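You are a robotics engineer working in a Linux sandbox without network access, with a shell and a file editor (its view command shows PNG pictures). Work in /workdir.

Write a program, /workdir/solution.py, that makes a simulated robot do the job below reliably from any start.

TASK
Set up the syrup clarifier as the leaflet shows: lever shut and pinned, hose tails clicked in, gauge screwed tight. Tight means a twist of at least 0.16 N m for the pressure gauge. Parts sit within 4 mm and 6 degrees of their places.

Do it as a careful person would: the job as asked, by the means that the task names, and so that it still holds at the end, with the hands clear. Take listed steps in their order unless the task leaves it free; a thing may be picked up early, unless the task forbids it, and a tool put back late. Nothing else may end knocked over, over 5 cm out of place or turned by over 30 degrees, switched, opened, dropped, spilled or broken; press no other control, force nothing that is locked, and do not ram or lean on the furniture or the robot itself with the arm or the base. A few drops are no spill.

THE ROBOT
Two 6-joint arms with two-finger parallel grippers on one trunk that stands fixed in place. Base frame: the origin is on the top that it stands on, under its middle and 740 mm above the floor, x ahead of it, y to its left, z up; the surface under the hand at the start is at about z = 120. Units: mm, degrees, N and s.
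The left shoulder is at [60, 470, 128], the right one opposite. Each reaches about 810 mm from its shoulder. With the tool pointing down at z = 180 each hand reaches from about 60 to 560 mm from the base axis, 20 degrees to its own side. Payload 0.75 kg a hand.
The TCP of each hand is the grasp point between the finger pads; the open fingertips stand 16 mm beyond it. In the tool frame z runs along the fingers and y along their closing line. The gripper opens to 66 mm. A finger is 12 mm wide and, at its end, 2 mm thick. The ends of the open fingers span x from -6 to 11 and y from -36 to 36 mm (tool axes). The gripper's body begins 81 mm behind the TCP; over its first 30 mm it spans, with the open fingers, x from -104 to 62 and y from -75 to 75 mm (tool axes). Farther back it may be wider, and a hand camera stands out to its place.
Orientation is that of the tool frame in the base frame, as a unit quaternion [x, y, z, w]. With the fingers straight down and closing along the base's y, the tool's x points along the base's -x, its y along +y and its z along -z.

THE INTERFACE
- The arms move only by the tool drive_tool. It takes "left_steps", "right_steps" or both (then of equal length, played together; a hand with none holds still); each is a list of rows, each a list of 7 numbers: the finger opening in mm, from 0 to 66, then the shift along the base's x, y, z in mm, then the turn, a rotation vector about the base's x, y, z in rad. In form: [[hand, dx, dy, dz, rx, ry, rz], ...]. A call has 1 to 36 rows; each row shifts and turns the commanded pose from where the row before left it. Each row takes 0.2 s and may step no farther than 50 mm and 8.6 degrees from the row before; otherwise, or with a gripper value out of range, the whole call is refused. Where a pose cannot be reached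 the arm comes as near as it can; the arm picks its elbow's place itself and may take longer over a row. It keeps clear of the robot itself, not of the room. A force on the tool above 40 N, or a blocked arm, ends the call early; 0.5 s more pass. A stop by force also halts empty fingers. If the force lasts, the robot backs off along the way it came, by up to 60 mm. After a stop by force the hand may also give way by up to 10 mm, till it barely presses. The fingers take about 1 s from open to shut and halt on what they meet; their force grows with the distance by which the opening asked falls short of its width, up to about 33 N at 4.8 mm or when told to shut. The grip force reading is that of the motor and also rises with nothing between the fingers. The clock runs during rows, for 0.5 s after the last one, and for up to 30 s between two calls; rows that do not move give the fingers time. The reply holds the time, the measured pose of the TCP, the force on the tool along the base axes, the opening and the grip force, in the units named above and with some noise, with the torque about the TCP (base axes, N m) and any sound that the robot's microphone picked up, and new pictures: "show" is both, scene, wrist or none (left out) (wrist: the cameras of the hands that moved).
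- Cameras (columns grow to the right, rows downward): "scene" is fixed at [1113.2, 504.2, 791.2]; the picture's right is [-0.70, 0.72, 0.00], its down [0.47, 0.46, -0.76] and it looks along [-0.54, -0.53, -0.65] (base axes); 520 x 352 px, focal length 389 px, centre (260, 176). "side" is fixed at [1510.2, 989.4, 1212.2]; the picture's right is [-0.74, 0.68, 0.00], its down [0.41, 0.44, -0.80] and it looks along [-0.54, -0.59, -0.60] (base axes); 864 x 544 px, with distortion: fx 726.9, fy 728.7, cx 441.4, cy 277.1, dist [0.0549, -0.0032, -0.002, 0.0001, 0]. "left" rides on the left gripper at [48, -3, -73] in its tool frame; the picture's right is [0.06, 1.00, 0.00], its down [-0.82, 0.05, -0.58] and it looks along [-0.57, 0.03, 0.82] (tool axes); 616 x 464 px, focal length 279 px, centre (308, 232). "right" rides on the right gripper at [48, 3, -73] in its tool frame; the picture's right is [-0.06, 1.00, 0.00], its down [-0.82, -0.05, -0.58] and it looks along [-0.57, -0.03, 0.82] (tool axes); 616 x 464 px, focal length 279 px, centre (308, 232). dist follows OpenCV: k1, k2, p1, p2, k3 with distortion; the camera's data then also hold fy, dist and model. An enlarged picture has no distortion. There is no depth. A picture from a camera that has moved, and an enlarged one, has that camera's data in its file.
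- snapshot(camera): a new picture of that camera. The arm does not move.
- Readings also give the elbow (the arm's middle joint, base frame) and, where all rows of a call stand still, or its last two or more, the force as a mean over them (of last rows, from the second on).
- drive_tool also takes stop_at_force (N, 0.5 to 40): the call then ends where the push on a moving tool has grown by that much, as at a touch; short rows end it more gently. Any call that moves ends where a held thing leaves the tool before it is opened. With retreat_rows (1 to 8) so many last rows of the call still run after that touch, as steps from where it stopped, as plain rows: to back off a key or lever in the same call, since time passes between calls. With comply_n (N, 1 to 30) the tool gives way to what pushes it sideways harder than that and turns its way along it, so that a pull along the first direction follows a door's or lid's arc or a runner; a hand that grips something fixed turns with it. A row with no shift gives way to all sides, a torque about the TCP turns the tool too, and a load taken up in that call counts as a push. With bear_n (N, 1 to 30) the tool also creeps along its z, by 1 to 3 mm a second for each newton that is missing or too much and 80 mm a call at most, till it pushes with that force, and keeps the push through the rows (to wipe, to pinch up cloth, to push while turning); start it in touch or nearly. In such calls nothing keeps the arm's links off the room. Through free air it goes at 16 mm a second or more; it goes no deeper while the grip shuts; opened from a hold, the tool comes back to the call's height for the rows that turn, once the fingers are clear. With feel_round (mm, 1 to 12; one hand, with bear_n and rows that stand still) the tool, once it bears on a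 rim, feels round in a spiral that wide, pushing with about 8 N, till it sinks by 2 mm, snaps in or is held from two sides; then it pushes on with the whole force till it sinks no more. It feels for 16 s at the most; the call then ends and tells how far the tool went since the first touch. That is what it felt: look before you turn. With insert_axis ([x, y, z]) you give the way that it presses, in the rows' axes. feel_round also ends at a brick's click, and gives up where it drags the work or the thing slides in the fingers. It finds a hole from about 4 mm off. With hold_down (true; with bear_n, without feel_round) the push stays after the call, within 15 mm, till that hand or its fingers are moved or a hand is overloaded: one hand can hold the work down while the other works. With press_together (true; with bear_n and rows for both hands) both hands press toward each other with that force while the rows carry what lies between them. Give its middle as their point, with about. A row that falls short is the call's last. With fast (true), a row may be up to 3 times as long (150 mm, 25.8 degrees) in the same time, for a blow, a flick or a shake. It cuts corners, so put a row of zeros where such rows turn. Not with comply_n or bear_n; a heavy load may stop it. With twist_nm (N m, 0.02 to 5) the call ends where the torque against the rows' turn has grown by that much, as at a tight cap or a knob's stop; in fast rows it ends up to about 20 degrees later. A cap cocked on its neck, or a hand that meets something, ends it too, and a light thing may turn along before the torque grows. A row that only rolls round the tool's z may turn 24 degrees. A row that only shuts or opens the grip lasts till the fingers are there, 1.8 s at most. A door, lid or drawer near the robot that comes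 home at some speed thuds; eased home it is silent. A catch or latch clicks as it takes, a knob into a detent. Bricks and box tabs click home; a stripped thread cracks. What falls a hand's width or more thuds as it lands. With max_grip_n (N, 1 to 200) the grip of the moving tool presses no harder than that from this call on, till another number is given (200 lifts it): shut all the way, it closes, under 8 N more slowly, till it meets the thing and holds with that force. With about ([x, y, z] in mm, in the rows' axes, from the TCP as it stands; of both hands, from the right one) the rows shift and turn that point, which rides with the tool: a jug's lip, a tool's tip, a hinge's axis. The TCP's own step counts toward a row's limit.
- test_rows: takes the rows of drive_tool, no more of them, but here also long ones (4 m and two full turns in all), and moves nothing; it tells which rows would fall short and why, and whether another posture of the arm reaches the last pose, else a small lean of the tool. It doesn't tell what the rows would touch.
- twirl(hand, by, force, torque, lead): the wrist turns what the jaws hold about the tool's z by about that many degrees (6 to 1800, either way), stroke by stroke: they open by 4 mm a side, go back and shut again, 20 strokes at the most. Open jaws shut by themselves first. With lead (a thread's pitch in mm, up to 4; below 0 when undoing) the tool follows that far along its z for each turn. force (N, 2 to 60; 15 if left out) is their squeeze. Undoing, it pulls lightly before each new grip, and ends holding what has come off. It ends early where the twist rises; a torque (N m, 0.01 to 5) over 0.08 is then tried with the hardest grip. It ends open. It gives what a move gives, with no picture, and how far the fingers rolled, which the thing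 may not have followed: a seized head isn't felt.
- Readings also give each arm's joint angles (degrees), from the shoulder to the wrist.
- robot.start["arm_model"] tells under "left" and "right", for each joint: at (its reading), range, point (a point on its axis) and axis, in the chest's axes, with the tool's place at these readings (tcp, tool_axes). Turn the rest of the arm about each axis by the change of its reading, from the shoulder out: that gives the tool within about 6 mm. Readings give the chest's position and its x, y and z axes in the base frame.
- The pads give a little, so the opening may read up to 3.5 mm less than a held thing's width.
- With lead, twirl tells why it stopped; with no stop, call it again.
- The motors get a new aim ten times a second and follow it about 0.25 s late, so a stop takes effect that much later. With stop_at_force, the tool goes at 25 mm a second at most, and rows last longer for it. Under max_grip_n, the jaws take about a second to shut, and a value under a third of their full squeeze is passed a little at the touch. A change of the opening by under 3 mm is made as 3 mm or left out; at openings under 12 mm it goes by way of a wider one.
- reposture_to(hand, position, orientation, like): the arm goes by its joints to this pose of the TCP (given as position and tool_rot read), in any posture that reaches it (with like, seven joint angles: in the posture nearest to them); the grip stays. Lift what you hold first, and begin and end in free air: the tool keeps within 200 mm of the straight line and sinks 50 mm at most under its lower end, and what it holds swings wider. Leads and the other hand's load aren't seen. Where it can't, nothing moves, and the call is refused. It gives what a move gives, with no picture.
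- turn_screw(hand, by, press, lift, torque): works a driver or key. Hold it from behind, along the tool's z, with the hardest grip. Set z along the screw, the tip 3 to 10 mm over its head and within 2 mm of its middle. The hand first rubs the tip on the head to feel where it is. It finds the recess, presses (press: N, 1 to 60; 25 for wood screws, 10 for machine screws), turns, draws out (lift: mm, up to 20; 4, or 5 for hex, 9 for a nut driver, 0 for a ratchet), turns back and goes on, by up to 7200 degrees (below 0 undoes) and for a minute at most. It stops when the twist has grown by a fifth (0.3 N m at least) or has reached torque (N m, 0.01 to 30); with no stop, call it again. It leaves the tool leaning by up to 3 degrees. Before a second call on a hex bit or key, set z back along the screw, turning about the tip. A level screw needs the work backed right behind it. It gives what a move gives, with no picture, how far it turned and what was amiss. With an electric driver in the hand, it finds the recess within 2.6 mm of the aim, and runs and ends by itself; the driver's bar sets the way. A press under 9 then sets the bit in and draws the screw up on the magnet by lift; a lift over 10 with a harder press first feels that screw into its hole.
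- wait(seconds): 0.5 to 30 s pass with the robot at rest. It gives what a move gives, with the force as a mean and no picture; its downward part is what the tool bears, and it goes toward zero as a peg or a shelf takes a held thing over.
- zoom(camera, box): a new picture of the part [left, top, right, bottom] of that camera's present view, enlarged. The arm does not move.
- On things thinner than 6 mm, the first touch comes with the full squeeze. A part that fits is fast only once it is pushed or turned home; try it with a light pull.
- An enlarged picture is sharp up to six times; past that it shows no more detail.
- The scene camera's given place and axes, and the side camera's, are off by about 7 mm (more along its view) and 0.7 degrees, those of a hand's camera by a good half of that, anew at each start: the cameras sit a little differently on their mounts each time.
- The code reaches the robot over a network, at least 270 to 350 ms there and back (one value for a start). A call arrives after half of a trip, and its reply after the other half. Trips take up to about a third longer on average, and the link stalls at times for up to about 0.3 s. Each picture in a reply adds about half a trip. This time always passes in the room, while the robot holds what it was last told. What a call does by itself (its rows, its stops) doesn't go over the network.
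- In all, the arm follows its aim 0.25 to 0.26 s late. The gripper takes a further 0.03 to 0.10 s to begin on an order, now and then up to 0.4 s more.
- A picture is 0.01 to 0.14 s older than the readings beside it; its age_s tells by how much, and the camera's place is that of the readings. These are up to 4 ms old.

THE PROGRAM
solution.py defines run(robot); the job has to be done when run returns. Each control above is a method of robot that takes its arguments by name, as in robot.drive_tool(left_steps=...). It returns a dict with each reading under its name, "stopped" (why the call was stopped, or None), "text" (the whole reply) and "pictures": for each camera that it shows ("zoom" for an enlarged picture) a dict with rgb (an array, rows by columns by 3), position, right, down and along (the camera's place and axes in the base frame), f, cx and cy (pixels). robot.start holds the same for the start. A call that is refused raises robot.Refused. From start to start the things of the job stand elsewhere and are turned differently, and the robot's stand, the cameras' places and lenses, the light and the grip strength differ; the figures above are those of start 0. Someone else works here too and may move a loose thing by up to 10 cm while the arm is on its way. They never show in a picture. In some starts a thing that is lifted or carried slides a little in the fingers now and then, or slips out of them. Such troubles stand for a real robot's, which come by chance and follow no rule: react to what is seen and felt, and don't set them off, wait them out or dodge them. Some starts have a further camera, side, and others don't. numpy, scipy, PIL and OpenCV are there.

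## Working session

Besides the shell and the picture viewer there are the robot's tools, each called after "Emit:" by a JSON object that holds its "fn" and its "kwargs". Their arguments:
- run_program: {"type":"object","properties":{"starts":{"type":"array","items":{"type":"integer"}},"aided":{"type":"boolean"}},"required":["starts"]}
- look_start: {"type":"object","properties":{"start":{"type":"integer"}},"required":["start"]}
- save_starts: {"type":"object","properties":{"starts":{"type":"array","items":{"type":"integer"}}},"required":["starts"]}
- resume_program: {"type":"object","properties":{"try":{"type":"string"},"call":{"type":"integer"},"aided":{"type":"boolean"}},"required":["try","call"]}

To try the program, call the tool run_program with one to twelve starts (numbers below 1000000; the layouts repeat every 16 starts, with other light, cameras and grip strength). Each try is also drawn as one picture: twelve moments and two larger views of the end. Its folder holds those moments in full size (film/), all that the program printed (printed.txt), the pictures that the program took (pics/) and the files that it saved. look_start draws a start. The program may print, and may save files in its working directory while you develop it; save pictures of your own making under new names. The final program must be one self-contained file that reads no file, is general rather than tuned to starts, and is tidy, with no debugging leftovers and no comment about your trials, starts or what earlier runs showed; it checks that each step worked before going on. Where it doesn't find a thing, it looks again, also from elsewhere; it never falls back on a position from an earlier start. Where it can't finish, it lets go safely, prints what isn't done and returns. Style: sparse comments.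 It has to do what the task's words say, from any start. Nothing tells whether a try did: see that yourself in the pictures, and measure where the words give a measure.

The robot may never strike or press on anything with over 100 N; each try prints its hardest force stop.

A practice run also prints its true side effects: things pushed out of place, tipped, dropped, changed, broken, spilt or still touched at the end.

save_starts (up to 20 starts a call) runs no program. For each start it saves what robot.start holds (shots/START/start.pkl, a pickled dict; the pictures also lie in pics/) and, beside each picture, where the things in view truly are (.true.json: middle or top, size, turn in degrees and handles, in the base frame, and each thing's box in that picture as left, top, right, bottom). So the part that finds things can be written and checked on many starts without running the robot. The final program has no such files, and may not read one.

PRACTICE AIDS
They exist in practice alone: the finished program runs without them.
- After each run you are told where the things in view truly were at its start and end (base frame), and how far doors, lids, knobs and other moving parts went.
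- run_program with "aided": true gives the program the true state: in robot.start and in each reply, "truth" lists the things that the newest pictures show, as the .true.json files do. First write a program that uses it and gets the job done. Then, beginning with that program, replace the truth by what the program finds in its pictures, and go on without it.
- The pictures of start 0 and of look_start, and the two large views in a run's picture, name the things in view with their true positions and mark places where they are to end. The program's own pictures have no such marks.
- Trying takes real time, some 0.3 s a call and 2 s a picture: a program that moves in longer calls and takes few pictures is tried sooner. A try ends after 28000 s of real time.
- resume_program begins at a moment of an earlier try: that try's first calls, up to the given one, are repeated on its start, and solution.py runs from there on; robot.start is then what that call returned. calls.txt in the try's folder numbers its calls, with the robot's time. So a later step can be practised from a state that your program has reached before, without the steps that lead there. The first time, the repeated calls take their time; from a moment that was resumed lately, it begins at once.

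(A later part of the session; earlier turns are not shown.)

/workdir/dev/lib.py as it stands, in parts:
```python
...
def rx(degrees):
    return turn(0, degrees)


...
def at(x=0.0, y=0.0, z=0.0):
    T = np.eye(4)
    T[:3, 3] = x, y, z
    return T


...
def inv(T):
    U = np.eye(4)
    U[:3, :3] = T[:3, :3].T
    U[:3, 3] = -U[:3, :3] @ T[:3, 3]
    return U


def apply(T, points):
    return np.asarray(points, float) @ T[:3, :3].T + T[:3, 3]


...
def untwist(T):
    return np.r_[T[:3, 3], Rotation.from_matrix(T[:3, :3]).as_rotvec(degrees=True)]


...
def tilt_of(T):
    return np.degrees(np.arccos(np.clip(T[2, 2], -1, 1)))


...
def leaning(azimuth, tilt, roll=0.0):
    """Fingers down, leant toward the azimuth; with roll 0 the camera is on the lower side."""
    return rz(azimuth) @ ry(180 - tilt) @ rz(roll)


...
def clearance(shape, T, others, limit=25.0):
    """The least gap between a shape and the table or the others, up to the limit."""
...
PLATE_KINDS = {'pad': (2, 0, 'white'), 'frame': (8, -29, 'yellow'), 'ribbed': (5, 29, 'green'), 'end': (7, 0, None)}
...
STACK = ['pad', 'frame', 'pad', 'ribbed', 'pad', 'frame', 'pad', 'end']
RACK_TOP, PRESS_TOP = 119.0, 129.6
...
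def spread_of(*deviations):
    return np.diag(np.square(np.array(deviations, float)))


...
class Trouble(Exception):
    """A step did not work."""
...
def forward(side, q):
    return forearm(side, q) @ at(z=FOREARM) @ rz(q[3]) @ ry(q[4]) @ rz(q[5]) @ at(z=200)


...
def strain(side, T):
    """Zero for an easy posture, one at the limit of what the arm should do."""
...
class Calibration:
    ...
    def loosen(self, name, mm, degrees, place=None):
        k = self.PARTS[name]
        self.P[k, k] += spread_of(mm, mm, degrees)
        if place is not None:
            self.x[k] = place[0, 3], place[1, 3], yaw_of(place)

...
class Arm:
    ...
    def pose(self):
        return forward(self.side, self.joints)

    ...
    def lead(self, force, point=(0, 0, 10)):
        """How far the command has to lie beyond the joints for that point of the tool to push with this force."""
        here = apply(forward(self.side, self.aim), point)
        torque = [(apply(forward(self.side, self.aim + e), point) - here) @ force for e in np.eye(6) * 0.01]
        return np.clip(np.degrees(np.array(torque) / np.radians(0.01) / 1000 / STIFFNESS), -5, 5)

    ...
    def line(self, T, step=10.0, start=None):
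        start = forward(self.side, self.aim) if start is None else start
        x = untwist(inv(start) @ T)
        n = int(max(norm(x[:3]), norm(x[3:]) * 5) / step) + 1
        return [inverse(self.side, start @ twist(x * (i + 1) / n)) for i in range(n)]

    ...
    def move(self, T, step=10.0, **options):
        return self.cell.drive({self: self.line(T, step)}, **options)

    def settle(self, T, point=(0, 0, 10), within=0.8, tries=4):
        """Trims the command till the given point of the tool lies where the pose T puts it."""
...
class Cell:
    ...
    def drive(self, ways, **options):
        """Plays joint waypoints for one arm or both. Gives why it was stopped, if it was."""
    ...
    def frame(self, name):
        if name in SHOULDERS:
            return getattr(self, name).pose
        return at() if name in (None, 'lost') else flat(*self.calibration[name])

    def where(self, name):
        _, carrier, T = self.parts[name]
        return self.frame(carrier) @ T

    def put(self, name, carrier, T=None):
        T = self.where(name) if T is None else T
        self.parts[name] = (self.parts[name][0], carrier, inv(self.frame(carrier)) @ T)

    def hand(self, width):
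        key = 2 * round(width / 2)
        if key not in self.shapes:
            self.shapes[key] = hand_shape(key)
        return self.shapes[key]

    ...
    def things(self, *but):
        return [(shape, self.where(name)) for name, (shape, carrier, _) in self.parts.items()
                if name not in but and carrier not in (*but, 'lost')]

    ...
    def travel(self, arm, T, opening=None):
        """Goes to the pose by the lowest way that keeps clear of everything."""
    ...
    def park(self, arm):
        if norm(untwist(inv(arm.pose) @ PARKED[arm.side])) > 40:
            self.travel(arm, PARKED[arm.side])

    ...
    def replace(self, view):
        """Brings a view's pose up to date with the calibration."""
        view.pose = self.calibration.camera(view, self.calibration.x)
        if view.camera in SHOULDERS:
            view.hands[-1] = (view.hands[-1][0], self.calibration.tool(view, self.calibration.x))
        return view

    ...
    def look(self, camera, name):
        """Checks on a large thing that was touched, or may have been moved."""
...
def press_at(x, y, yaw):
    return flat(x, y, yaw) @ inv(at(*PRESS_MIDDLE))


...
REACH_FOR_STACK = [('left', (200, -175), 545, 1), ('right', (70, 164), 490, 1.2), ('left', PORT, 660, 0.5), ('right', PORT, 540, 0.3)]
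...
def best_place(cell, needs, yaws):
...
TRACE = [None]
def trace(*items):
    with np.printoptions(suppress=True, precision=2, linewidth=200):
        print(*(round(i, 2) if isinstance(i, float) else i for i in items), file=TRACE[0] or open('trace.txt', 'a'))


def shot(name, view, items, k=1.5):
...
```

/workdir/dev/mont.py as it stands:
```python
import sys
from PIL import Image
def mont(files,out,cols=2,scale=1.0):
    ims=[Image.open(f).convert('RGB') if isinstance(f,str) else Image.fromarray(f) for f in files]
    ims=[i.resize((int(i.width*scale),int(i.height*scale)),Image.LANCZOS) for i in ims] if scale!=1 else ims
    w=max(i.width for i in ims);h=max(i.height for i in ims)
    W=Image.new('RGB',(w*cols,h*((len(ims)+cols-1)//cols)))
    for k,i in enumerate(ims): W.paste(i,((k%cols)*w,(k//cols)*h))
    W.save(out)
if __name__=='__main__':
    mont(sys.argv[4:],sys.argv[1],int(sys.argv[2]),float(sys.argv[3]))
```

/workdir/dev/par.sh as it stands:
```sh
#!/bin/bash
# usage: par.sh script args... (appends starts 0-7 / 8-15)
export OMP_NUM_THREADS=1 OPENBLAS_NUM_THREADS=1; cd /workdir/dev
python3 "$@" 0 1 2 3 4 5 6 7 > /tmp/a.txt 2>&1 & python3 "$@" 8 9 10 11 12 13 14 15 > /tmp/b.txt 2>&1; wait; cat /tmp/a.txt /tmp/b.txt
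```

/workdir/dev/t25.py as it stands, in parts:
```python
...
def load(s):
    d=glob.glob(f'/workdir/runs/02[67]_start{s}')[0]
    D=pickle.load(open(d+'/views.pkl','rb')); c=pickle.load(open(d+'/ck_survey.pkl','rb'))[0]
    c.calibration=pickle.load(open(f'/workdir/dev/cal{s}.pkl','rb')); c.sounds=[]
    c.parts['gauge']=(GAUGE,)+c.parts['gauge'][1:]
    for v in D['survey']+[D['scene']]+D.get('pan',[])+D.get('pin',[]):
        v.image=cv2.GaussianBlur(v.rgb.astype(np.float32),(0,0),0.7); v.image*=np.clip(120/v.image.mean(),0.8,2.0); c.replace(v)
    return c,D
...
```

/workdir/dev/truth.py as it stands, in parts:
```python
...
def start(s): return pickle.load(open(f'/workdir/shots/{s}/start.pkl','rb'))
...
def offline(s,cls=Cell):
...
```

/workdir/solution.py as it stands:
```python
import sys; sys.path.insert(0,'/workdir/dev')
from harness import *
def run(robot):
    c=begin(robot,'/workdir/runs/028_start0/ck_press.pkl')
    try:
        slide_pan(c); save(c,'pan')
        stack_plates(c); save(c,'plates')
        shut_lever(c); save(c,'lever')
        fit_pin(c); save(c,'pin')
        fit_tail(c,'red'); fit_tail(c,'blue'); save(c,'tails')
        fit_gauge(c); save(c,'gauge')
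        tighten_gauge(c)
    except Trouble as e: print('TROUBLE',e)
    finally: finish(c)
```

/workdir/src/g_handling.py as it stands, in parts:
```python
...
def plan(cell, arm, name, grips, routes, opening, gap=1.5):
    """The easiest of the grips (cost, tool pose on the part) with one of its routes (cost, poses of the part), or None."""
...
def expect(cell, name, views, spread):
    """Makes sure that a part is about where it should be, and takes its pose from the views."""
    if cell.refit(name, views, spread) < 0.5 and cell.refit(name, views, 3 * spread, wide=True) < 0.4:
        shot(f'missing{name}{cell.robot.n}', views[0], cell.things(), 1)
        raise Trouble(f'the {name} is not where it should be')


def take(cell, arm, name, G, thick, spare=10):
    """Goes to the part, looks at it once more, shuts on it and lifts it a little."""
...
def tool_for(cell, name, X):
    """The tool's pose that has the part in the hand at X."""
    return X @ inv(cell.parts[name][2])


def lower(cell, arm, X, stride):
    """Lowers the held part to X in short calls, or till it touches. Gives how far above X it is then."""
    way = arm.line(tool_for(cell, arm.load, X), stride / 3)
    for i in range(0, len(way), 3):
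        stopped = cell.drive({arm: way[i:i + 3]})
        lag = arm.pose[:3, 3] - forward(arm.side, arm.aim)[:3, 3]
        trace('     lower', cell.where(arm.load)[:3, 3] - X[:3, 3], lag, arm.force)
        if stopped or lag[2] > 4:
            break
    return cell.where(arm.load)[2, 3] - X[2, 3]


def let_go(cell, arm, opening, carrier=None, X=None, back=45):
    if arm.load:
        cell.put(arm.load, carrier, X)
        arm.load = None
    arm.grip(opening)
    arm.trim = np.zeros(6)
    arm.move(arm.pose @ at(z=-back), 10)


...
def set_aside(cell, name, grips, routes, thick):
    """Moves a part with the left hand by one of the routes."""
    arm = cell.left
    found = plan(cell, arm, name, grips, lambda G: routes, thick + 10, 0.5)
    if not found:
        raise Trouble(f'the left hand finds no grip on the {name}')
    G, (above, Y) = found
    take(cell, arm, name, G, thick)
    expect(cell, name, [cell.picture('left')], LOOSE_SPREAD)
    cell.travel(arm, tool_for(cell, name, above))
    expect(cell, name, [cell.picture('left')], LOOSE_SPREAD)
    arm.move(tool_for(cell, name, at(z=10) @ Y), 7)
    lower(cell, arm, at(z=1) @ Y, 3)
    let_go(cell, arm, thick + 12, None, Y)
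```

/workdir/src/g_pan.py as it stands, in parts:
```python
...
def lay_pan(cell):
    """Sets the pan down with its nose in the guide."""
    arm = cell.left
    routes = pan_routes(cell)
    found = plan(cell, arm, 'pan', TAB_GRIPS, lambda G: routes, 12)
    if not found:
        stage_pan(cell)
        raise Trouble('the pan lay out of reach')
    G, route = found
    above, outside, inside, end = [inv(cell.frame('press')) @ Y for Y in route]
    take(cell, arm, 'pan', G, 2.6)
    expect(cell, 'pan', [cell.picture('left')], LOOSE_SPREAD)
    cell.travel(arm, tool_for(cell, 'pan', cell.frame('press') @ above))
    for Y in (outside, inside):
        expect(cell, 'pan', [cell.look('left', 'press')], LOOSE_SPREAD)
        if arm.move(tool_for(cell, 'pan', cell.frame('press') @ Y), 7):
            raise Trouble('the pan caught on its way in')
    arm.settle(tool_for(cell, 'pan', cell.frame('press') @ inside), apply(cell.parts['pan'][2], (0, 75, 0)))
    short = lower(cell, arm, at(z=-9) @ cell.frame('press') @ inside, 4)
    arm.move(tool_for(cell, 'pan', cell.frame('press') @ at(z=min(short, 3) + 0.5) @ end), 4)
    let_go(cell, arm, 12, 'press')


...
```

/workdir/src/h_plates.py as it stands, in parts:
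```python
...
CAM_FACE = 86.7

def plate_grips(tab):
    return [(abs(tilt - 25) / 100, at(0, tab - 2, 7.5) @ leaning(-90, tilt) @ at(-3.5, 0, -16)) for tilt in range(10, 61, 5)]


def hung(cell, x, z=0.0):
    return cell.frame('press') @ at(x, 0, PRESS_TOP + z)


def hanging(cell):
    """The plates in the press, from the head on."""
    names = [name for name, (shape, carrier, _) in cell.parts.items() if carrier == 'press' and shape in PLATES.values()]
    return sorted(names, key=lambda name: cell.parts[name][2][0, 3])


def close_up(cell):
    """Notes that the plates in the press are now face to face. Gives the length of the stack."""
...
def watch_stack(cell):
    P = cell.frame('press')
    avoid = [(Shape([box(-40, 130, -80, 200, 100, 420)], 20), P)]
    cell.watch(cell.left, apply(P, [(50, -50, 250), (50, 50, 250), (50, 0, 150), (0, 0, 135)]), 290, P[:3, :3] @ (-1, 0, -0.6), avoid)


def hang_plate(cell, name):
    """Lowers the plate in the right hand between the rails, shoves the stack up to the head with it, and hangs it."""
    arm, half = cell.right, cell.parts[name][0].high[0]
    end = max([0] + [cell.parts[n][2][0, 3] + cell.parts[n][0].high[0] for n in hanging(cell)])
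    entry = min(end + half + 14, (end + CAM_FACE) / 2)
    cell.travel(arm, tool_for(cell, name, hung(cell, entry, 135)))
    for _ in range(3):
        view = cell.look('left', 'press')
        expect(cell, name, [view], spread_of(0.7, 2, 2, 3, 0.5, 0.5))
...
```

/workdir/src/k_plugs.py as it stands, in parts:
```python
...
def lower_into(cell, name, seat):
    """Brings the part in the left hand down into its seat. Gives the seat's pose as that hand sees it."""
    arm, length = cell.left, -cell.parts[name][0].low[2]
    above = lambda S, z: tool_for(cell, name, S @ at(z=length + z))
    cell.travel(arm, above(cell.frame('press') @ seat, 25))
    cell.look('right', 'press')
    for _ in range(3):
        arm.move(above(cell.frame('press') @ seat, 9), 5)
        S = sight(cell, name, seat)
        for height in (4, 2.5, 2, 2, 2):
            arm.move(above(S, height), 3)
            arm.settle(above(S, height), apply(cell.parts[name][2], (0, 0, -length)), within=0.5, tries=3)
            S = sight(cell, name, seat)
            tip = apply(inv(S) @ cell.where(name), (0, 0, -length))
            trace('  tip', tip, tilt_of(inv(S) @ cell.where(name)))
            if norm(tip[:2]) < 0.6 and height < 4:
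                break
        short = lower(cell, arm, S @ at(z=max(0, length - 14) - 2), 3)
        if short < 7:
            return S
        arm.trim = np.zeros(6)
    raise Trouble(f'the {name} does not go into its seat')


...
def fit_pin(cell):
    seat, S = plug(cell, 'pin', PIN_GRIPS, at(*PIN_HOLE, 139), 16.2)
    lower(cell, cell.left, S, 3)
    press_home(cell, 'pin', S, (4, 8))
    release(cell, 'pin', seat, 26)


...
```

Emit:
{"fn": "resume_program", "kwargs": {"try": "028_start0", "call": 108}}

```text
start 0: the program ran to its end; ended at 778 s after 295 calls; force stops 0; side effects: none; picture: runs/030_start0/film.png
truly, at the start (base frame, mm): syrup clarifier middle [540.0, 5.0, 71.0], turned 90.0 degrees; filter pad middle [560.0, -176.0, 80.0], turned 90.0 degrees; hollow frame middle [560.0, -344.0, 80.0], turned 90.0 degrees; filter pad middle [560.0, -210.0, 80.0], turned 90.0 degrees; ribbed plate middle [560.0, -377.0, 80.0], turned 90.0 degrees; filter pad middle [560.0, -243.0, 80.0], turned 90.0 degrees; hollow frame middle [560.0, -310.0, 80.0], turned 90.0 degrees; filter pad middle [560.0, -277.0, 80.0], turned 90.0 degrees; end plate middle [560.0, -411.0, 80.0], turned 90.0 degrees; drip pan middle [501.0, 220.0, 31.0], turned 44.0 degrees; lock pin middle [622.0, 363.0, 19.0], turned -98.0 degrees; hose tail middle [602.0, 332.0, 53.0], turned 75.0 degrees; hose tail middle [553.0, 345.0, 53.0], turned 75.0 degrees; pressure gauge middle [495.0, 361.0, 65.0], turned 75.0 degrees; lamp battery middle [320.0, -720.0, 141.0], turned 94.0 degrees; lamp battery middle [320.0, -800.0, 141.0], turned 97.0 degrees
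truly, at the end (base frame, mm): syrup clarifier middle [470.0, 3.0, 71.0], turned 112.0 degrees; filter pad middle [447.0, 30.0, 91.0], turned 111.0 degrees; hollow frame middle [451.0, 19.0, 91.0], turned 112.0 degrees; filter pad middle [454.0, 9.0, 91.0], turned 112.0 degrees; ribbed plate middle [457.0, 3.0, 91.0], turned 112.0 degrees; filter pad middle [460.0, -4.0, 91.0], turned 112.0 degrees; hollow frame middle [462.0, -13.0, 91.0], turned 112.0 degrees; filter pad middle [467.0, -22.0, 91.0], turned 112.0 degrees; end plate middle [560.0, -411.0, 80.0], turned 90.0 degrees; drip pan middle [474.0, 15.0, 26.0], turned 111.0 degrees; lock pin middle [622.0, 363.0, 19.0], turned -98.0 degrees; hose tail middle [602.0, 332.0, 53.0], turned 75.0 degrees; hose tail middle [553.0, 345.0, 53.0], turned 75.0 degrees; pressure gauge middle [495.0, 361.0, 65.0], turned 75.0 degrees; cam lever middle [415.0, 88.0, 103.0], turned to 0.0 degrees (shut 0.0, open 120.0); clarifier leaflet middle [250.0, 121.0, 133.0], turned 87.0 degrees
truly, parts that move: cam lever turns from 0 (shut) to 120 (open) degrees: 0 at the start, 0 to 0 on the way, 0 at the end
TROUBLE the right hand finds no grip on the end 7
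```

```bash
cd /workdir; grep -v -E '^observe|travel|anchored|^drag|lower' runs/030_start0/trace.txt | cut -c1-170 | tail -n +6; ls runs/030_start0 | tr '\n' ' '
```

```text
refit pan 0.78 [ 1.35 -0.31  0.35 -0.36 -0.07  0.  ]
refit pan 0.62 [-0.7   0.01 -0.3  -0.06  0.28 -0.18]
refit pan 0.67 [-1.41 -0.3  -0.76 -0.13 -0.3   0.18]
refit pan 0.78 [ 0.21 -0.16 -0.68 -0.36 -0.03 -0.56]
pan at [  0.39 -57.48   1.03  -0.21  -0.02   0.02]
push [   2.76 -111.37   45.92] [-0.93  0.16 -0.34] 1.2 66 0.0
pushed [ 1.36  1.77 -1.58]
refit pan 0.83 [-2.45  2.08 -0.02 -0.26  0.06 -0.89]
pan at [-2.45  2.08 -0.02 -0.26  0.06 -0.89]
CHECKPOINT pan call 148 t 376.8
plan pad 3 0.62 tilts 60.0 60.0 grip [-0.   10.11 18.53] [ 0.   -0.87 -0.5 ] to [441.56  41.94 159.6 ]
refit pad 3 0.93 [ 0.11  0.42  0.   -0.11  0.15  0.05]
take pad 3 2.9 4 [ 0.87  0.05  0.78 -0.08 -0.01 -0.17]
refit pad 3 0.71 [ 0.32 -2.01  0.26 -0.84 -0.23  0.05]
hung pad 3 2.5 2.0 2.33 [ 0.47 -0.88  1.33 -0.36 -0.17  0.35]
refit pad 3 0.82 [ 1.85 -0.78 -0.12 -0.   -0.1   0.04]
plan frame 4 1.22 tilts 60.0 60.0 grip [ -0.   -18.89  18.53] [ 0.   -0.87 -0.5 ] to [442.03  40.97 159.6 ]
refit frame 4 0.99 [ 0.01 -0.14 -0.15 -0.21 -0.05 -0.05]
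take frame 4 15.1 16 [ 0.37  2.06  0.33 -0.01  0.18 -0.05]
refit frame 4 0.95 [ 0.54 -1.49 -0.29  0.11  0.02  0.08]
refit frame 4 0.91 [ 0.38 -0.44  0.21  0.17 -0.04  0.04]
  shoved [ 1.12  0.44 -2.47  0.4  -0.19 -0.4 ] [ 2.3  8.1 -2.6]
hung frame 4 12.5 12.0 22.12 [ 0.75  0.24 21.12 -0.47 -0.42 -0.29]
refit frame 4 0.94 [ 1.59  0.15  0.09  0.01 -0.23 -0.12]
plan pad 2 0.55 tilts 60.0 60.0 grip [-0.   10.11 18.53] [ 0.   -0.87 -0.5 ] to [441.46  41.05 159.6 ]
refit pad 2 0.89 [ 0.05  0.22 -0.01 -0.09  0.05  0.06]
take pad 2 2.9 4 [ 0.6   1.07  0.41 -0.31  0.21 -0.13]
refit pad 2 0.76 [ 0.61 -1.03 -0.45 -0.46 -0.45  0.06]
refit pad 2 0.82 [ 0.49 -0.46  0.7   0.2  -0.35  0.05]
  shoved [ 0.54  0.42 -5.57  0.47 -0.09 -0.17] [ 1.9  8.5 -1.7]
hung pad 2 22.5 22.0 22.09 [ 1.07 -1.04 21.09 -0.41 -0.2   0.15]
refit pad 2 0.96 [ 1.34 -1.1  -0.07 -0.03 -0.12 -0.02]
plan ribbed 6 1.15 tilts 50.0 50.0 grip [-0.   37.01 20.47] [ 0.   -0.77 -0.64] to [441.54  40.96 159.6 ]
refit ribbed 6 0.99 [ 0.12  0.53 -0.1  -0.19 -0.09  0.14]
take ribbed 6 9.3 10 [-1.65 -0.81 -0.06 -0.13 -0.56  0.22]
refit ribbed 6 0.95 [ 0.76 -2.74 -0.73 -0.02 -0.5   0.11]
refit ribbed 6 0.97 [0.27 0.24 0.48 0.09 0.03 0.02]
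  shoved [ 0.43  1.8  -0.53 -0.36 -0.4   0.28] [ 4.2  9.9 -2.3]
hung ribbed 6 29.5 29.0 2.38 [ 0.73 -0.84  1.38 -0.37  0.   -0.08]
refit ribbed 6 0.97 [ 1.21 -1.03 -0.02  0.07 -0.31 -0.09]
plan pad 1 0.51 tilts 60.0 60.0 grip [-0.   10.11 18.53] [ 0.   -0.87 -0.5 ] to [441.59  40.98 159.6 ]
refit pad 1 0.86 [ 0.02  0.03  0.   -0.03  0.02  0.02]
take pad 1 2.9 4 [-1.19 -0.02 -0.55 -0.36 -0.27  0.23]
refit pad 1 0.7 [ 0.8  -1.45 -0.1  -0.43 -0.69  0.1 ]
  shoved [ 0.32 -0.51 -0.45  0.05 -0.24  0.08] [ 2.8  9.  -1.7]
hung pad 1 56.5 36.0 2.22 [ 0.7  -0.18  1.22 -0.2  -0.15  0.35]
refit pad 1 0.97 [ 1.34 -0.34  0.05 -0.   -0.11  0.12]
plan frame 5 1.38 tilts 60.0 60.0 grip [ -0.   -18.89  18.53] [ 0.   -0.87 -0.5 ] to [441.79  40.89 159.6 ]
refit frame 5 0.99 [ 0.01  0.23 -0.15 -0.15 -0.08 -0.04]
take frame 5 15.1 16 [-0.68  0.73 -0.16 -0.03 -0.41  0.25]
refit frame 5 0.94 [ 0.85 -2.11 -0.17 -0.13 -0.24  0.08]
  shoved [ 0.1   1.78  1.06  0.01 -0.73  0.21] [ 4.1 11.8 -2.5]
hung frame 5 66.5 46.0 3.72 [ 2.12 -0.01  2.72 -0.26 -0.13  0.15]
refit frame 5 0.96 [ 2.56 -0.25  0.09  0.05  0.07  0.05]
plan pad 0 0.49 tilts 60.0 60.0 grip [-0.   10.11 18.53] [ 0.   -0.87 -0.5 ] to [441.54  41.08 159.6 ]
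refit pad 0 0.89 [-0.1   0.02  0.02 -0.01 -0.01  0.  ]
take pad 0 2.9 4 [-0.74  0.33 -0.45 -0.17 -0.07  0.22]
refit pad 0 0.74 [ 0.88 -1.81 -0.28 -0.44 -0.71  0.12]
refit pad 0 0.81 [ 0.4  -0.35  0.46  0.23 -0.07  0.07]
  shoved [ 0.55  0.14 -1.92 -0.24 -0.29 -0.01] [ 3.5 10.8 -0.7]
hung pad 0 56.5 56.0 22.74 [ 1.59 -1.13 21.74 -0.58 -0.04 -0.12]
refit pad 0 0.84 [ 1.28 -0.55 -0.08  0.21  0.45  0.85]
calls.txt ck_pan.pkl film film.png frame_4a196.png frame_4a203.png frame_4b221.png frame_5a345.png frame_5b366.png log.pkl pad_0a377.png pad_0a383.png pad_0b403.png pad_1a313.png pad_1b334.png pad_2a234.png pad_2a240.png pad_2b260.png pad_3a162.png pad_3b182.png pics printed.txt ribbed_6a271.png ribbed_6a279.png ribbed_6b302.png seekpan112.png seepan140.png seepan148.png solution.py takeframe_4184.png takeframe_5336.png takepad_0368.png takepad_1304.png takepad_2223.png takepad_3151.png takepan114.png takeribbed_6262.png trace.txt 
```

```bash
cd /workdir; grep -B9 -A1 'hung frame 4\|hung pad 1' runs/030_start0/trace.txt | cut -c1-150; cat > dev/t32.py <<'E'
from truth import *
c=offline(0)
placed=[(PRESS,at())]; filled=0
for k,kind in enumerate(STACK):
    half,tab,_=PLATE_KINDS[kind]
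    for dy,ze in ((-2,7.5),(-6,7.5),(-6,11)):
        out=[]
        for tilt in range(20,61,10):
            G=at(0,tab+dy,ze)@leaning(-90,tilt)@at(-3.5,0,-16)
            out.append(next(d for d in np.arange(0,40,.5) if clearance(c.hand(2*half+3),at(filled+half+d,0,PRESS_TOP+1)@G,placed,1)>0))
        print(kind if dy==-2 else '   ',dy,ze,out and np.array(out),end=' | ')
    print()
    placed.append((PLATES[kind],at(filled+half,0,PRESS_TOP))); filled+=2*half
for s in range(16):
    c=offline(s); goal=best_place(c,REACH_FOR_STACK,range(100,131,3)); c.calibration.loosen('press',0,0,press_at(*goal))
    for name in ('frame 5','end 7'):
        tab=PLATE_KINDS[name.split()[0]][1]; X=c.where(name); o=[]
        for tilt in range(20,61,10):
            G=at(0,tab-4,7.5)@leaning(-90,tilt)@at(-3.5,0,-16)
            a=max(strain('right',T) for T in (X@G,X@G@at(z=-40),at(z=130)@X@G))
            b=max(strain('right',c.frame('press')@at(72,y,PRESS_TOP+z)@G) for y,z in ((70,125),(0,88),(0,0)))
            o.append(f'{a:.1f}/{b:.1f}')
        print(s,name,*o,end='   ')
    print()
E
cd dev; python3 t32.py
```

```text
     lower [-0.31 -0.34 74.01] [-0.25 -0.49  1.27] [0.6 0.7 0.8]
     lower [-0.4   0.71 58.67] [-0.33  0.59 -0.46] [0.9 2.  1.7]
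     lower [-0.17  0.76 46.17] [-0.11  0.65  0.7 ] [0.3 0.2 1.8]
     lower [-0.04  1.84 32.38] [0.   1.73 0.56] [0.2 0.6 0.6]
     lower [-0.62  0.36 18.36] [-0.58  0.23  0.17] [-0.3 -1.  -0.7]
     lower [-0.06  0.39  5.13] [0.04 0.18 0.55] [0.7 1.2 1. ]
     lower [-0.46  0.4   0.89] [-0.35  0.15  0.86] [-0.4  1.   0.8]
  shoved [ 1.12  0.44 -2.47  0.4  -0.19 -0.4 ] [ 2.3  8.1 -2.6]
     lower [-0.5   0.62 22.12] [-0.56  0.36  4.25] [0.7 0.1 1. ]
hung frame 4 12.5 12.0 22.12 [ 0.75  0.24 21.12 -0.47 -0.42 -0.29]
observe press left False 2.65 0.82 [ 0.25 -0.15 -0.49 -0.1   0.03  0.  ]
--
     lower [ 0.82 -0.76 46.06] [ 0.74 -0.68  0.58] [0.6 1.2 2.4]
     lower [ 0.73 -0.61 33.38] [ 0.65 -0.6   1.52] [0.6 1.4 2.2]
     lower [ 0.96 -0.54 19.23] [ 0.86 -0.49  1.01] [-0.1  1.2  1.5]
     lower [0.83 0.24 6.11] [0.77 0.28 1.55] [1.  1.1 1.5]
     lower [0.93 0.11 1.76] [0.87 0.14 1.73] [0.7 0.7 2.1]
  shoved [ 0.32 -0.51 -0.45  0.05 -0.24  0.08] [ 2.8  9.  -1.7]
     lower [ 0.21  0.71 19.53] [0.2 0.6 1.5] [0.9 1.9 1.9]
     lower [ 0.22  0.96 10.93] [0.2  0.83 1.9 ] [-0.5  1.6  2.6]
     lower [-0.08  0.72  2.22] [-0.1   0.58  2.18] [0.1 0.5 2.5]
hung pad 1 56.5 36.0 2.22 [ 0.7  -0.18  1.22 -0.2  -0.15  0.35]
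observe press left False 2.65 0.8 [-0.35 -0.44 -0.76 -0.14  0.07  0.04]
pad -2 7.5 [0. 0. 0. 0. 0.] |     -6 7.5 [0. 0. 0. 0. 0.] |     -6 11 [0. 0. 0. 0. 0.] | 
frame -2 7.5 [ 0.   0.  14.  17.  20.5] |     -6 7.5 [0. 0. 0. 0. 0.] |     -6 11 [0. 0. 0. 0. 0.] | 
pad -2 7.5 [0. 0. 0. 0. 0.] |     -6 7.5 [0. 0. 0. 0. 0.] |     -6 11 [0. 0. 0. 0. 0.] | 
ribbed -2 7.5 [0. 0. 0. 0. 0.] |     -6 7.5 [0. 0. 0. 0. 0.] |     -6 11 [0. 0. 0. 0. 0.] | 
pad -2 7.5 [ 0.5  1.  14.  17.  20.5] |     -6 7.5 [ 0.5  1.5 14.  17.  22. ] |     -6 11 [ 0.   0.   1.  14.  19.5] | 
frame -2 7.5 [ 0.   0.  14.  17.  20.5] |     -6 7.5 [ 0.  0.  0. 17. 22.] |     -6 11 [ 0.   0.   0.  14.5 19.5] | 
pad -2 7.5 [0.  0.  0.  0.  0.5] |     -6 7.5 [0. 0. 0. 0. 2.] |     -6 11 [0. 0. 0. 0. 0.] | 
end -2 7.5 [ 9.5 10.  10.  10.  10. ] |     -6 7.5 [ 9.5 10.5 11.  11.  11. ] |     -6 11 [ 8.   9.  10.  10.  10.5] | 
0 frame 5 0.9/2.9 0.1/2.2 0.0/1.5 0.5/0.9 0.6/0.3   0 end 7 0.1/2.4 0.0/1.7 0.2/1.1 1.0/0.4 1.0/0.0   
1 frame 5 0.4/2.6 0.0/1.9 0.0/1.2 0.2/0.6 0.2/0.1   1 end 7 0.0/2.1 0.0/1.5 0.1/0.8 0.7/0.2 0.6/0.0   
2 frame 5 0.0/2.6 0.0/1.9 0.3/1.3 1.1/0.7 1.0/0.1   2 end 7 0.0/2.2 0.0/1.5 0.4/0.9 1.4/0.3 1.5/0.0   
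3 frame 5 0.6/2.2 0.0/1.4 0.1/0.7 1.1/0.1 1.5/0.7   3 end 7 0.1/1.7 0.0/0.9 0.2/0.1 1.2/0.2 1.4/0.7   
4 frame 5 0.5/2.6 0.0/1.9 0.2/1.3 1.2/0.6 1.6/0.0   4 end 7 0.1/2.2 0.0/1.5 0.2/0.8 1.1/0.2 1.2/0.0   
5 frame 5 0.0/2.5 0.0/1.8 0.0/1.2 0.4/0.6 0.3/0.0   5 end 7 0.0/2.1 0.0/1.4 0.3/0.8 1.0/0.2 0.8/0.0   
6 frame 5 0.0/2.5 0.0/1.9 0.1/1.2 0.8/0.6 0.7/0.1   6 end 7 0.0/2.1 0.0/1.5 0.4/0.8 1.3/0.2 1.2/0.0   
7 frame 5 0.4/3.2 0.0/2.5 0.0/1.9 0.8/1.2 0.8/0.6   7 end 7 0.0/2.8 0.0/2.1 0.3/1.4 1.2/0.8 1.3/0.2   
8 frame 5 0.7/2.6 0.0/1.9 0.1/1.3 1.2/0.6 1.6/0.1   8 end 7 0.3/2.1 0.0/1.5 0.1/0.9 1.0/0.3 1.1/0.0   
9 frame 5 0.4/3.1 0.0/2.4 0.0/1.7 0.6/1.1 0.6/0.5   9 end 7 0.0/2.6 0.0/2.0 0.3/1.3 1.1/0.6 1.1/0.1   
10 frame 5 0.1/2.7 0.0/2.0 0.2/1.4 1.1/0.7 1.2/0.2   10 end 7 0.0/2.3 0.0/1.6 0.4/1.0 1.4/0.3 1.5/0.0   
11 frame 5 0.3/3.1 0.0/2.4 0.0/1.7 0.5/1.1 0.5/0.5   11 end 7 0.0/2.6 0.0/1.9 0.2/1.3 1.0/0.6 0.9/0.1   
12 frame 5 0.5/3.1 0.0/2.4 0.0/1.7 0.9/1.0 1.0/0.4   12 end 7 0.0/2.6 0.0/1.9 0.3/1.2 1.3/0.5 1.4/0.0   
13 frame 5 0.3/3.7 0.0/2.9 0.0/2.2 0.0/1.4 0.1/0.8   13 end 7 0.0/3.2 0.0/2.4 0.0/1.6 0.4/0.9 0.3/0.5   
14 frame 5 0.0/2.2 0.0/1.6 0.2/1.0 1.1/0.4 1.0/0.0   14 end 7 0.0/1.8 0.0/1.2 0.4/0.6 1.4/0.1 1.5/0.0   
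15 frame 5 0.3/2.5 0.0/1.9 0.2/1.2 1.1/0.6 1.3/0.0   15 end 7 0.0/2.1 0.0/1.4 0.3/0.8 1.3/0.2 1.5/0.0   
```

```bash
cd /workdir; python3 - <<'E'
p='src/g_handling.py'; s=open(p).read()
i=s.index('def lower'); j=s.index('def let_go')
s=s[:i]+'''def lower(cell, arm, poses, stride):
    """Lowers the held part through the poses in short calls, or till it touches. Gives how far above the last it is then."""
    way = []
    for X in poses:
        way += arm.line(tool_for(cell, arm.load, X), stride / 3, forward(arm.side, way[-1]) if way else None)
    lags = [0, 0]
    for i in range(0, len(way), 3):
        stopped = cell.drive({arm: way[i:i + 3]})
        lags.append(arm.pose[2, 3] - forward(arm.side, arm.aim)[2, 3])
        trace('     lower', cell.where(arm.load)[:3, 3] - X[:3, 3], lags[-1], arm.force)
        if stopped or lags[-1] > 9 or (i and lags[-1] > 4 and lags[-1] - lags[-2] > 0.5 * stride):
            break
    return cell.where(arm.load)[2, 3] - X[2, 3]


'''+s[j:]
s=s.replace("lower(cell, arm, at(z=1) @ Y, 3)","lower(cell, arm, [at(z=1) @ Y], 3)")
open(p,'w').write(s)
p='src/g_pan.py'; s=open(p).read()
s=s.replace("lower(cell, arm, at(z=-9) @ cell.frame('press') @ inside, 4)","lower(cell, arm, [at(z=-9) @ cell.frame('press') @ inside], 4)")
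open(p,'w').write(s)
p='src/k_plugs.py'; s=open(p).read()
s=s.replace("lower(cell, arm, S @ at(z=max(0, length - 14) - 2), 3)","lower(cell, arm, [S @ at(z=max(0, length - 14) - 2)], 3)").replace("lower(cell, cell.left, S, 3)","lower(cell, cell.left, [S], 3)")
open(p,'w').write(s)

p='src/h_plates.py'; s=open(p).read()
i=s.index('def plate_grips'); j=s.index('def hanging')
s=s[:i]+'''def plate_grips(tab):
    return [(tilt / 70, at(0, tab - 4, 8.5) @ leaning(-90, tilt) @ at(-3.5, 0, -16)) for tilt in np.arange(15, 63, 2.5)]


def hung(cell, x, z=0.0):
    """A plate's pose so high above its place at x; higher up it leans toward the right arm, which eases the reach."""
    lean = np.interp(z, (26, 88, 120), (0, 8, 14))
    return cell.frame('press') @ at(x, max(0, z - 95), 101) @ rx(-lean) @ at(z=PRESS_TOP + z - 101)


'''+s[j:]
i=s.index('def hang_plate')
s=s[:i]+'''def entry_for(cell, half):
    """Where a plate can go down behind the others, and where these end."""
    end = max([0] + [cell.parts[n][2][0, 3] + cell.parts[n][0].high[0] for n in hanging(cell)])
    return min(end + half + 12, (end + CAM_FACE) / 2), end


def shove(cell, name, z):
    """Pushes the stack up to the head with the plate in the hand."""
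    arm = cell.right
    X = hung(cell, close_up(cell) + cell.parts[name][0].high[0], z)
    arm.move(tool_for(cell, name, X), 3)
    trim, arm.trim = arm.trim, arm.trim + arm.lead(-3 * X[:3, 0])
    cell.drive({arm: [arm.aim] * 2})
    trace('  shoved', untwist(inv(X) @ cell.where(name)), arm.force)
    arm.trim = trim
    arm.move(tool_for(cell, name, X @ at(3)), 3)


def hang_plate(cell, name):
    """Lowers the plate in the right hand between the rails, closes up the stack with it, and hangs it as near as the fingers allow."""
    arm, half = cell.right, cell.parts[name][0].high[0]
    go = lambda x, z, step: arm.move(tool_for(cell, name, hung(cell, x, z)), step)
    cell.travel(arm, tool_for(cell, name, hung(cell, entry_for(cell, half)[0], 135)))
    for _ in range(3):
        x, end = entry_for(cell, half)
        view = cell.look('left', 'press')
        expect(cell, name, [view], spread_of(0.7, 2, 2, 3, 0.5, 0.5))
        shot(f'{name}a{cell.robot.n}', view, cell.things())
        go(x, 126, 5)
        arm.settle(tool_for(cell, name, hung(cell, x, 126)), apply(cell.parts[name][2], (0, 0, -100)), 1.2, 2)
        if lower(cell, arm, [hung(cell, x, z) for z in (95, 88, 57, 26)], 14) < 7:
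            if hanging(cell):
                shove(cell, name, 26)
            obstacles, x = cell.obstacles(arm), close_up(cell) + half + 0.5
            places = sorted(itertools.product(np.arange(x, CAM_FACE - half - 3), (1, 4, 7)), key=lambda p: p[0] + 2 * p[1])
            free = lambda x, z: clearance(cell.hand(2 * half + 3), tool_for(cell, name, hung(cell, x, z)), obstacles, 1) > 0
            x, z = next((p for p in places if free(*p)), places[-1])
            go(x, 26, 4)
            short = lower(cell, arm, [hung(cell, x, z - 2)], 8)
            trace('hung', name, x, z, short, untwist(inv(hung(cell, x)) @ cell.where(name)))
            if short < 6:
                return let_go(cell, arm, 2 * half + 5, 'press', hung(cell, x))
        arm.trim = np.zeros(6)
        for z in (88, 95, 135):
            go(x, z, 10)
    raise Trouble(f'the {name} does not go between the rails')


def choose_plate(cell, kind):
    half, tab, _ = PLATE_KINDS[kind]
    names = [n for n, (_, carrier, _) in cell.parts.items() if n.startswith(kind) and carrier == 'rack']
    name, x = names[-1 if kind == 'pad' else 0], entry_for(cell, half)[0]
    route = [at(z=115) @ cell.where(name)] + [hung(cell, x, z) for z in (135, 95, 57, 30)]
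    found = plan(cell, cell.right, name, plate_grips(tab), lambda G: [(0, route)], 2 * half + 6, 0.5)
    if not found:
        raise Trouble(f'the right hand finds no grip on the {name}')
    return name, found[0]


def stack_plates(cell):
    arm = cell.right
    watch_stack(cell)
    for kind in STACK[len(hanging(cell)):]:
        name, G = choose_plate(cell, kind)
        take(cell, arm, name, G, 2 * PLATE_KINDS[kind][0])
        arm.move(at(z=100) @ forward('right', arm.aim), 12)
        hang_plate(cell, name)
        view = cell.look('left', 'press')
        expect(cell, name, [view], spread_of(2, 1.5, 0.7, 0.5, 1.5, 1))
        shot(f'{name}b{cell.robot.n}', view, cell.things())
    cell.park(arm)


'''
open(p,'w').write(s)
E
python3 dev/build.py; cat > dev/t33.py <<'E'
from truth import *
import io
for s in map(int,sys.argv[1:]):
    cell=c=offline(s); lib.TRACE[0]=io.StringIO(); out=[]
    goal=best_place(c,REACH_FOR_STACK,range(100,131,3)); c.calibration.loosen('press',0,0,press_at(*goal))
    for kind in STACK:
        half=PLATE_KINDS[kind][0]
        try:
            name,G=choose_plate(c,kind); X=c.where(name); x=entry_for(c,half)[0]
            a=max(strain('right',T) for T in (X@G,X@G@at(z=-40),at(z=115)@X@G)); b=max(strain('right',hung(c,x,z)@G) for z in (135,95,57,30))
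            out.append(f'{180-tilt_of(G):.0f}:{a:.1f}/{b:.1f}')
        except Trouble as e:
            out.append('NONE'); name=[n for n,(_,k,_) in c.parts.items() if n.startswith(kind) and k=='rack'][-1 if kind=='pad' else 0]
        c.put(name,'press',hung(c,close_up(c)+half+2))
    print(s,*out)
E
dev/par.sh t33.py; python3 -c "
import pickle; m=pickle.load(open('shots/0/start.pkl','rb'))['arm_model']['right']; print([j['range'] for j in m['joints']] if 'joints' in m else m)"
```

```text
0 40:0.0/0.0 48:0.1/0.0 42:0.0/0.0 38:0.0/0.0 45:0.0/0.0 55:0.7/0.0 50:0.0/0.0 40:0.1/0.6
1 32:0.0/0.0 42:0.0/0.0 38:0.0/0.0 32:0.0/0.0 40:0.0/0.0 50:0.2/0.0 45:0.0/0.0 45:0.4/0.0
2 35:0.0/0.0 40:0.1/0.2 38:0.0/0.0 32:0.0/0.0 42:0.0/0.0 38:0.0/0.8 45:0.0/0.0 38:0.2/0.5
3 30:0.0/0.0 38:0.0/0.1 32:0.0/0.0 25:0.0/0.0 32:0.0/0.0 40:0.1/0.0 35:0.0/0.0 35:0.0/0.0
4 35:0.0/0.0 40:0.1/0.2 38:0.0/0.0 32:0.0/0.0 40:0.0/0.0 40:0.2/0.6 45:0.0/0.0 40:0.2/0.3
5 32:0.0/0.0 42:0.0/0.0 38:0.0/0.0 32:0.0/0.0 40:0.0/0.0 48:0.4/0.1 45:0.0/0.0 38:0.1/0.4
6 32:0.0/0.0 40:0.0/0.1 38:0.0/0.0 32:0.0/0.0 40:0.0/0.0 48:0.6/0.1 45:0.0/0.0 38:0.1/0.5
7 45:0.0/0.0 52:0.6/0.1 48:0.0/0.0 38:0.0/0.3 50:0.0/0.0 57:0.9/0.2 55:0.0/0.0 40:0.3/0.9
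8 35:0.0/0.0 40:0.1/0.1 38:0.0/0.0 32:0.0/0.0 40:0.0/0.0 40:0.1/0.6 45:0.1/0.0 40:0.1/0.3
9 42:0.0/0.0 50:0.4/0.1 45:0.0/0.0 38:0.0/0.1 48:0.0/0.0 57:0.7/0.0 52:0.0/0.0 38:0.0/0.9
10 35:0.0/0.0 40:0.1/0.3 40:0.0/0.0 35:0.0/0.0 42:0.0/0.0 40:0.2/0.7 48:0.0/0.0 38:0.1/0.6
11 42:0.0/0.0 50:0.3/0.0 45:0.0/0.0 38:0.0/0.1 48:0.0/0.0 57:0.6/0.0 52:0.0/0.0 38:0.0/0.9
12 42:0.0/0.0 50:0.6/0.1 45:0.0/0.0 38:0.1/0.1 48:0.0/0.0 50:0.9/0.4 50:0.0/0.0 38:0.0/0.8
13 48:0.0/0.3 52:0.0/0.6 50:0.0/0.3 45:0.0/0.0 50:0.0/0.3 57:0.0/0.5 52:0.0/0.2 52:0.4/0.2
14 28:0.0/0.0 38:0.0/0.0 32:0.0/0.0 28:0.0/0.0 35:0.0/0.0 38:0.0/0.4 42:0.0/0.0 38:0.2/0.2
15 32:0.0/0.0 40:0.1/0.1 38:0.0/0.0 32:0.0/0.0 40:0.0/0.0 40:0.2/0.5 45:0.0/0.0 38:0.1/0.4
{'at': [-42.43, 2.17, 0.0, 82.16, -0.12, 97.2, -42.27], 'range': [[-175.0, 175.0], [-104.0, 70.0], [0.0, 0.0], [2.0, 178.0], [-175.0, 175.0], [-105.0, 126.0], [-175.0, 175.0]], 'point': [[60.0, -470.0, -48.0], [60.0, -470.0, 0.0], [60.0, -470.0, 0.0], [112.3, -517.8, 297.6], [259.2, -652.1, 317.3], [332.7, -719.2, 327.2], [330.5, -717.5, 222.5]], 'axis': [[0.0, 0.0, 1.0], [0.6746, 0.7382, 0.0], [0.0, 0.0, 0.0], [0.6746, 0.7382, 0.0], [0.7345, -0.6713, 0.0989], [0.6748, 0.738, -0.0022], [-0.0211, 0.0164, -0.9996]], 'slides': [False, False, False, False, False, False, False], 'tcp': [328.5, -715.9, 127.6], 'tool_axes': [[-0.9998, 0.0036, 0.0204], [0.004, 0.9999, 0.0163], [-0.0203, 0.0163, -0.9997]]}
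```

```bash
cd /workdir; sed -i "s#028_start0/ck_press.pkl#030_start0/ck_pan.pkl#; /slide_pan/d" solution.py; cat solution.py | head -8; sed -n '146,150p' runs/030_start0/calls.txt
```

```text
import sys; sys.path.insert(0,'/workdir/dev')
from harness import *
def run(robot):
    c=begin(robot,'/workdir/runs/030_start0/ck_pan.pkl')
    try:
        stack_plates(c); save(c,'plates')
        shut_lever(c); save(c,'lever')
        fit_pin(c); save(c,'pin')
146 373.9 s drive_tool
147 376.8 s drive_tool
148 377.1 s snapshot
149 383.0 s drive_tool
150 387.6 s drive_tool
```

Emit:
{"fn": "resume_program", "kwargs": {"try": "030_start0", "call": 148}}

```text
start 0: the program ran to its end; ended at 891 s after 321 calls; force stops 0; side effects: none; picture: runs/031_start0/film.png
truly, at the start (base frame, mm): syrup clarifier middle [540.0, 5.0, 71.0], turned 90.0 degrees; filter pad middle [560.0, -176.0, 80.0], turned 90.0 degrees; hollow frame middle [560.0, -344.0, 80.0], turned 90.0 degrees; filter pad middle [560.0, -210.0, 80.0], turned 90.0 degrees; ribbed plate middle [560.0, -377.0, 80.0], turned 90.0 degrees; filter pad middle [560.0, -243.0, 80.0], turned 90.0 degrees; hollow frame middle [560.0, -310.0, 80.0], turned 90.0 degrees; filter pad middle [560.0, -277.0, 80.0], turned 90.0 degrees; end plate middle [560.0, -411.0, 80.0], turned 90.0 degrees; drip pan middle [501.0, 220.0, 31.0], turned 44.0 degrees; lock pin middle [622.0, 363.0, 19.0], turned -98.0 degrees; hose tail middle [602.0, 332.0, 53.0], turned 75.0 degrees; hose tail middle [553.0, 345.0, 53.0], turned 75.0 degrees; pressure gauge middle [495.0, 361.0, 65.0], turned 75.0 degrees; lamp battery middle [320.0, -720.0, 141.0], turned 94.0 degrees; lamp battery middle [320.0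, -800.0, 141.0], turned 97.0 degrees
truly, at the end (base frame, mm): syrup clarifier middle [470.0, 3.0, 71.0], turned 112.0 degrees; filter pad middle [446.0, 29.0, 91.0], turned 112.0 degrees; hollow frame middle [449.0, 18.0, 91.0], turned 112.0 degrees; filter pad middle [452.0, 9.0, 91.0], turned 112.0 degrees; ribbed plate middle [455.0, 2.0, 91.0], turned 112.0 degrees; filter pad middle [458.0, -4.0, 91.0], turned 112.0 degrees; hollow frame middle [464.0, -13.0, 91.0], turned 112.0 degrees; filter pad middle [466.0, -23.0, 91.0], turned 112.0 degrees; end plate middle [441.0, 46.0, 91.0], turned 111.0 degrees; drip pan middle [474.0, 15.0, 26.0], turned 111.0 degrees; lock pin middle [622.0, 363.0, 19.0], turned -98.0 degrees; hose tail middle [602.0, 332.0, 53.0], turned 75.0 degrees; hose tail middle [553.0, 345.0, 53.0], turned 75.0 degrees; pressure gauge middle [495.0, 361.0, 65.0], turned 75.0 degrees; lamp battery middle [320.0, -720.0, 141.0], turned 94.0 degrees; lamp battery middle [320.0, -800.0, 141.0], turned 97.0 degrees
truly, parts that move: cam lever turns from 0 (shut) to 120 (open) degrees: 0 at the start, 0 to 0 on the way, 0 at the end
TROUBLE the left hand finds no hold on the press
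```

```bash
cd /workdir; grep -E 'hung|shoved|CHECK|lever|brace|plan' runs/031_start0/trace.txt | cut -c1-170; python3 dev/mont.py pics/a.png 2 0.7 runs/031_start0/end_7a*.png runs/031_start0/end_7b*.png runs/031_start0/lever*.png; ls runs/031_start0 | grep -E 'end_7|lever'
```

```text
plan pad 3 0.54 tilts 37.5 38.02 grip [-0.    2.96 23.32] [ 0.   -0.61 -0.79] to [463.12 -15.13 159.6 ]
hung pad 3 2.5 1 1.39 [ 1.35 -0.18  0.39 -0.25 -0.28 -0.07]
plan frame 4 0.76 tilts 45.0 45.52 grip [ -0.   -24.16  22.29] [ 0.   -0.71 -0.71] to [458.7   -4.16 159.6 ]
  shoved [ 0.13 -0.4  -1.53  0.02 -0.2  -0.  ] [ 2.8  8.4 -0.4]
hung frame 4 12.5 1 3.31 [ 0.24 -0.32  2.31 -0.58 -0.4  -0.  ]
plan pad 2 0.58 tilts 40.0 40.52 grip [-0.    3.6  23.01] [ 0.   -0.64 -0.77] to [455.53   4.22 159.6 ]
  shoved [ 0.19  0.35  0.59  0.01 -0.05 -0.27] [ 4.4 11.3  0.6]
hung pad 2 22.5 1 3.19 [ 0.06  0.74  2.19 -0.42 -0.22 -0.17]
plan ribbed 6 0.5 tilts 35.0 35.52 grip [-0.   31.31 23.61] [ 0.   -0.57 -0.82] to [453.21  10.   159.6 ]
  shoved [ 0.33 -0.86  0.85 -0.16 -0.01  0.02] [ 3.7  9.8 -0.3]
hung ribbed 6 29.5 1 4.58 [ 1.22 -0.65  3.58 -0.39 -0.37  0.05]
plan pad 1 0.62 tilts 42.5 43.02 grip [-0.    4.23 22.66] [ 0.   -0.68 -0.74] to [450.64  16.94 159.6 ]
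  shoved [ 0.25 -0.4   0.12 -0.11  0.11 -0.34] [ 3.8 10.6  0.7]
hung pad 1 36.5 4 2.49 [ 0.99 -0.91  4.49 -0.29 -0.12 -0.27]
plan frame 5 1.21 tilts 52.5 53.02 grip [ -0.   -22.44  21.02] [ 0.   -0.79 -0.61] to [447.06  26.46 159.6 ]
  shoved [ 0.66  0.78 -0.26 -0.34 -0.47  0.  ] [ 2.4  8.8 -2.6]
hung frame 5 46.5 4 12.64 [ 0.42  0.3  14.64 -0.58 -0.23  0.2 ]
  shoved [ 0.97 -0.79  0.16 -0.18 -0.37 -0.24] [ 3.  10.9 -1.6]
hung frame 5 46.5 4 4.37 [ 1.74 -1.03  6.37 -0.76 -0.44  0.06]
plan pad 0 0.68 tilts 47.5 48.02 grip [-0.    5.43 21.89] [ 0.   -0.74 -0.68] to [443.3  35.5 159.6]
  shoved [-0.21  1.49 -1.13  0.04 -0.02 -0.37] [ 2.6  9.  -2.6]
hung pad 0 56.5 1 2.42 [ 0.83  1.42  1.42 -0.27 -0.03 -0.11]
plan end 7 1.16 tilts 37.5 38.02 grip [-0.    2.96 23.32] [ 0.   -0.61 -0.79] to [442.06  38.79 159.6 ]
  shoved [ 0.6   0.43 -4.98  0.27  0.23  0.04] [ 3.2  9.3 -5.5]
hung end 7 76.5 1 1.86 [-0.05 -0.91  0.86 -0.74  0.35  0.01]
CHECKPOINT plates call 466 t 882.8
refit lever 0.78 [-0.15  0.08  0.13 -0.   -0.01  2.01]
lever at 30.01 [471.86  -3.27 111.16]
plan lever 0.74 tilts 55.0 55.0 grip [ 77.48   2.32 158.29] [ 0.58 -0.58 -0.57] to [431.07  67.48   0.  ]
end_7a441.png
end_7b465.png
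lever30.png
takeend_7429.png
```

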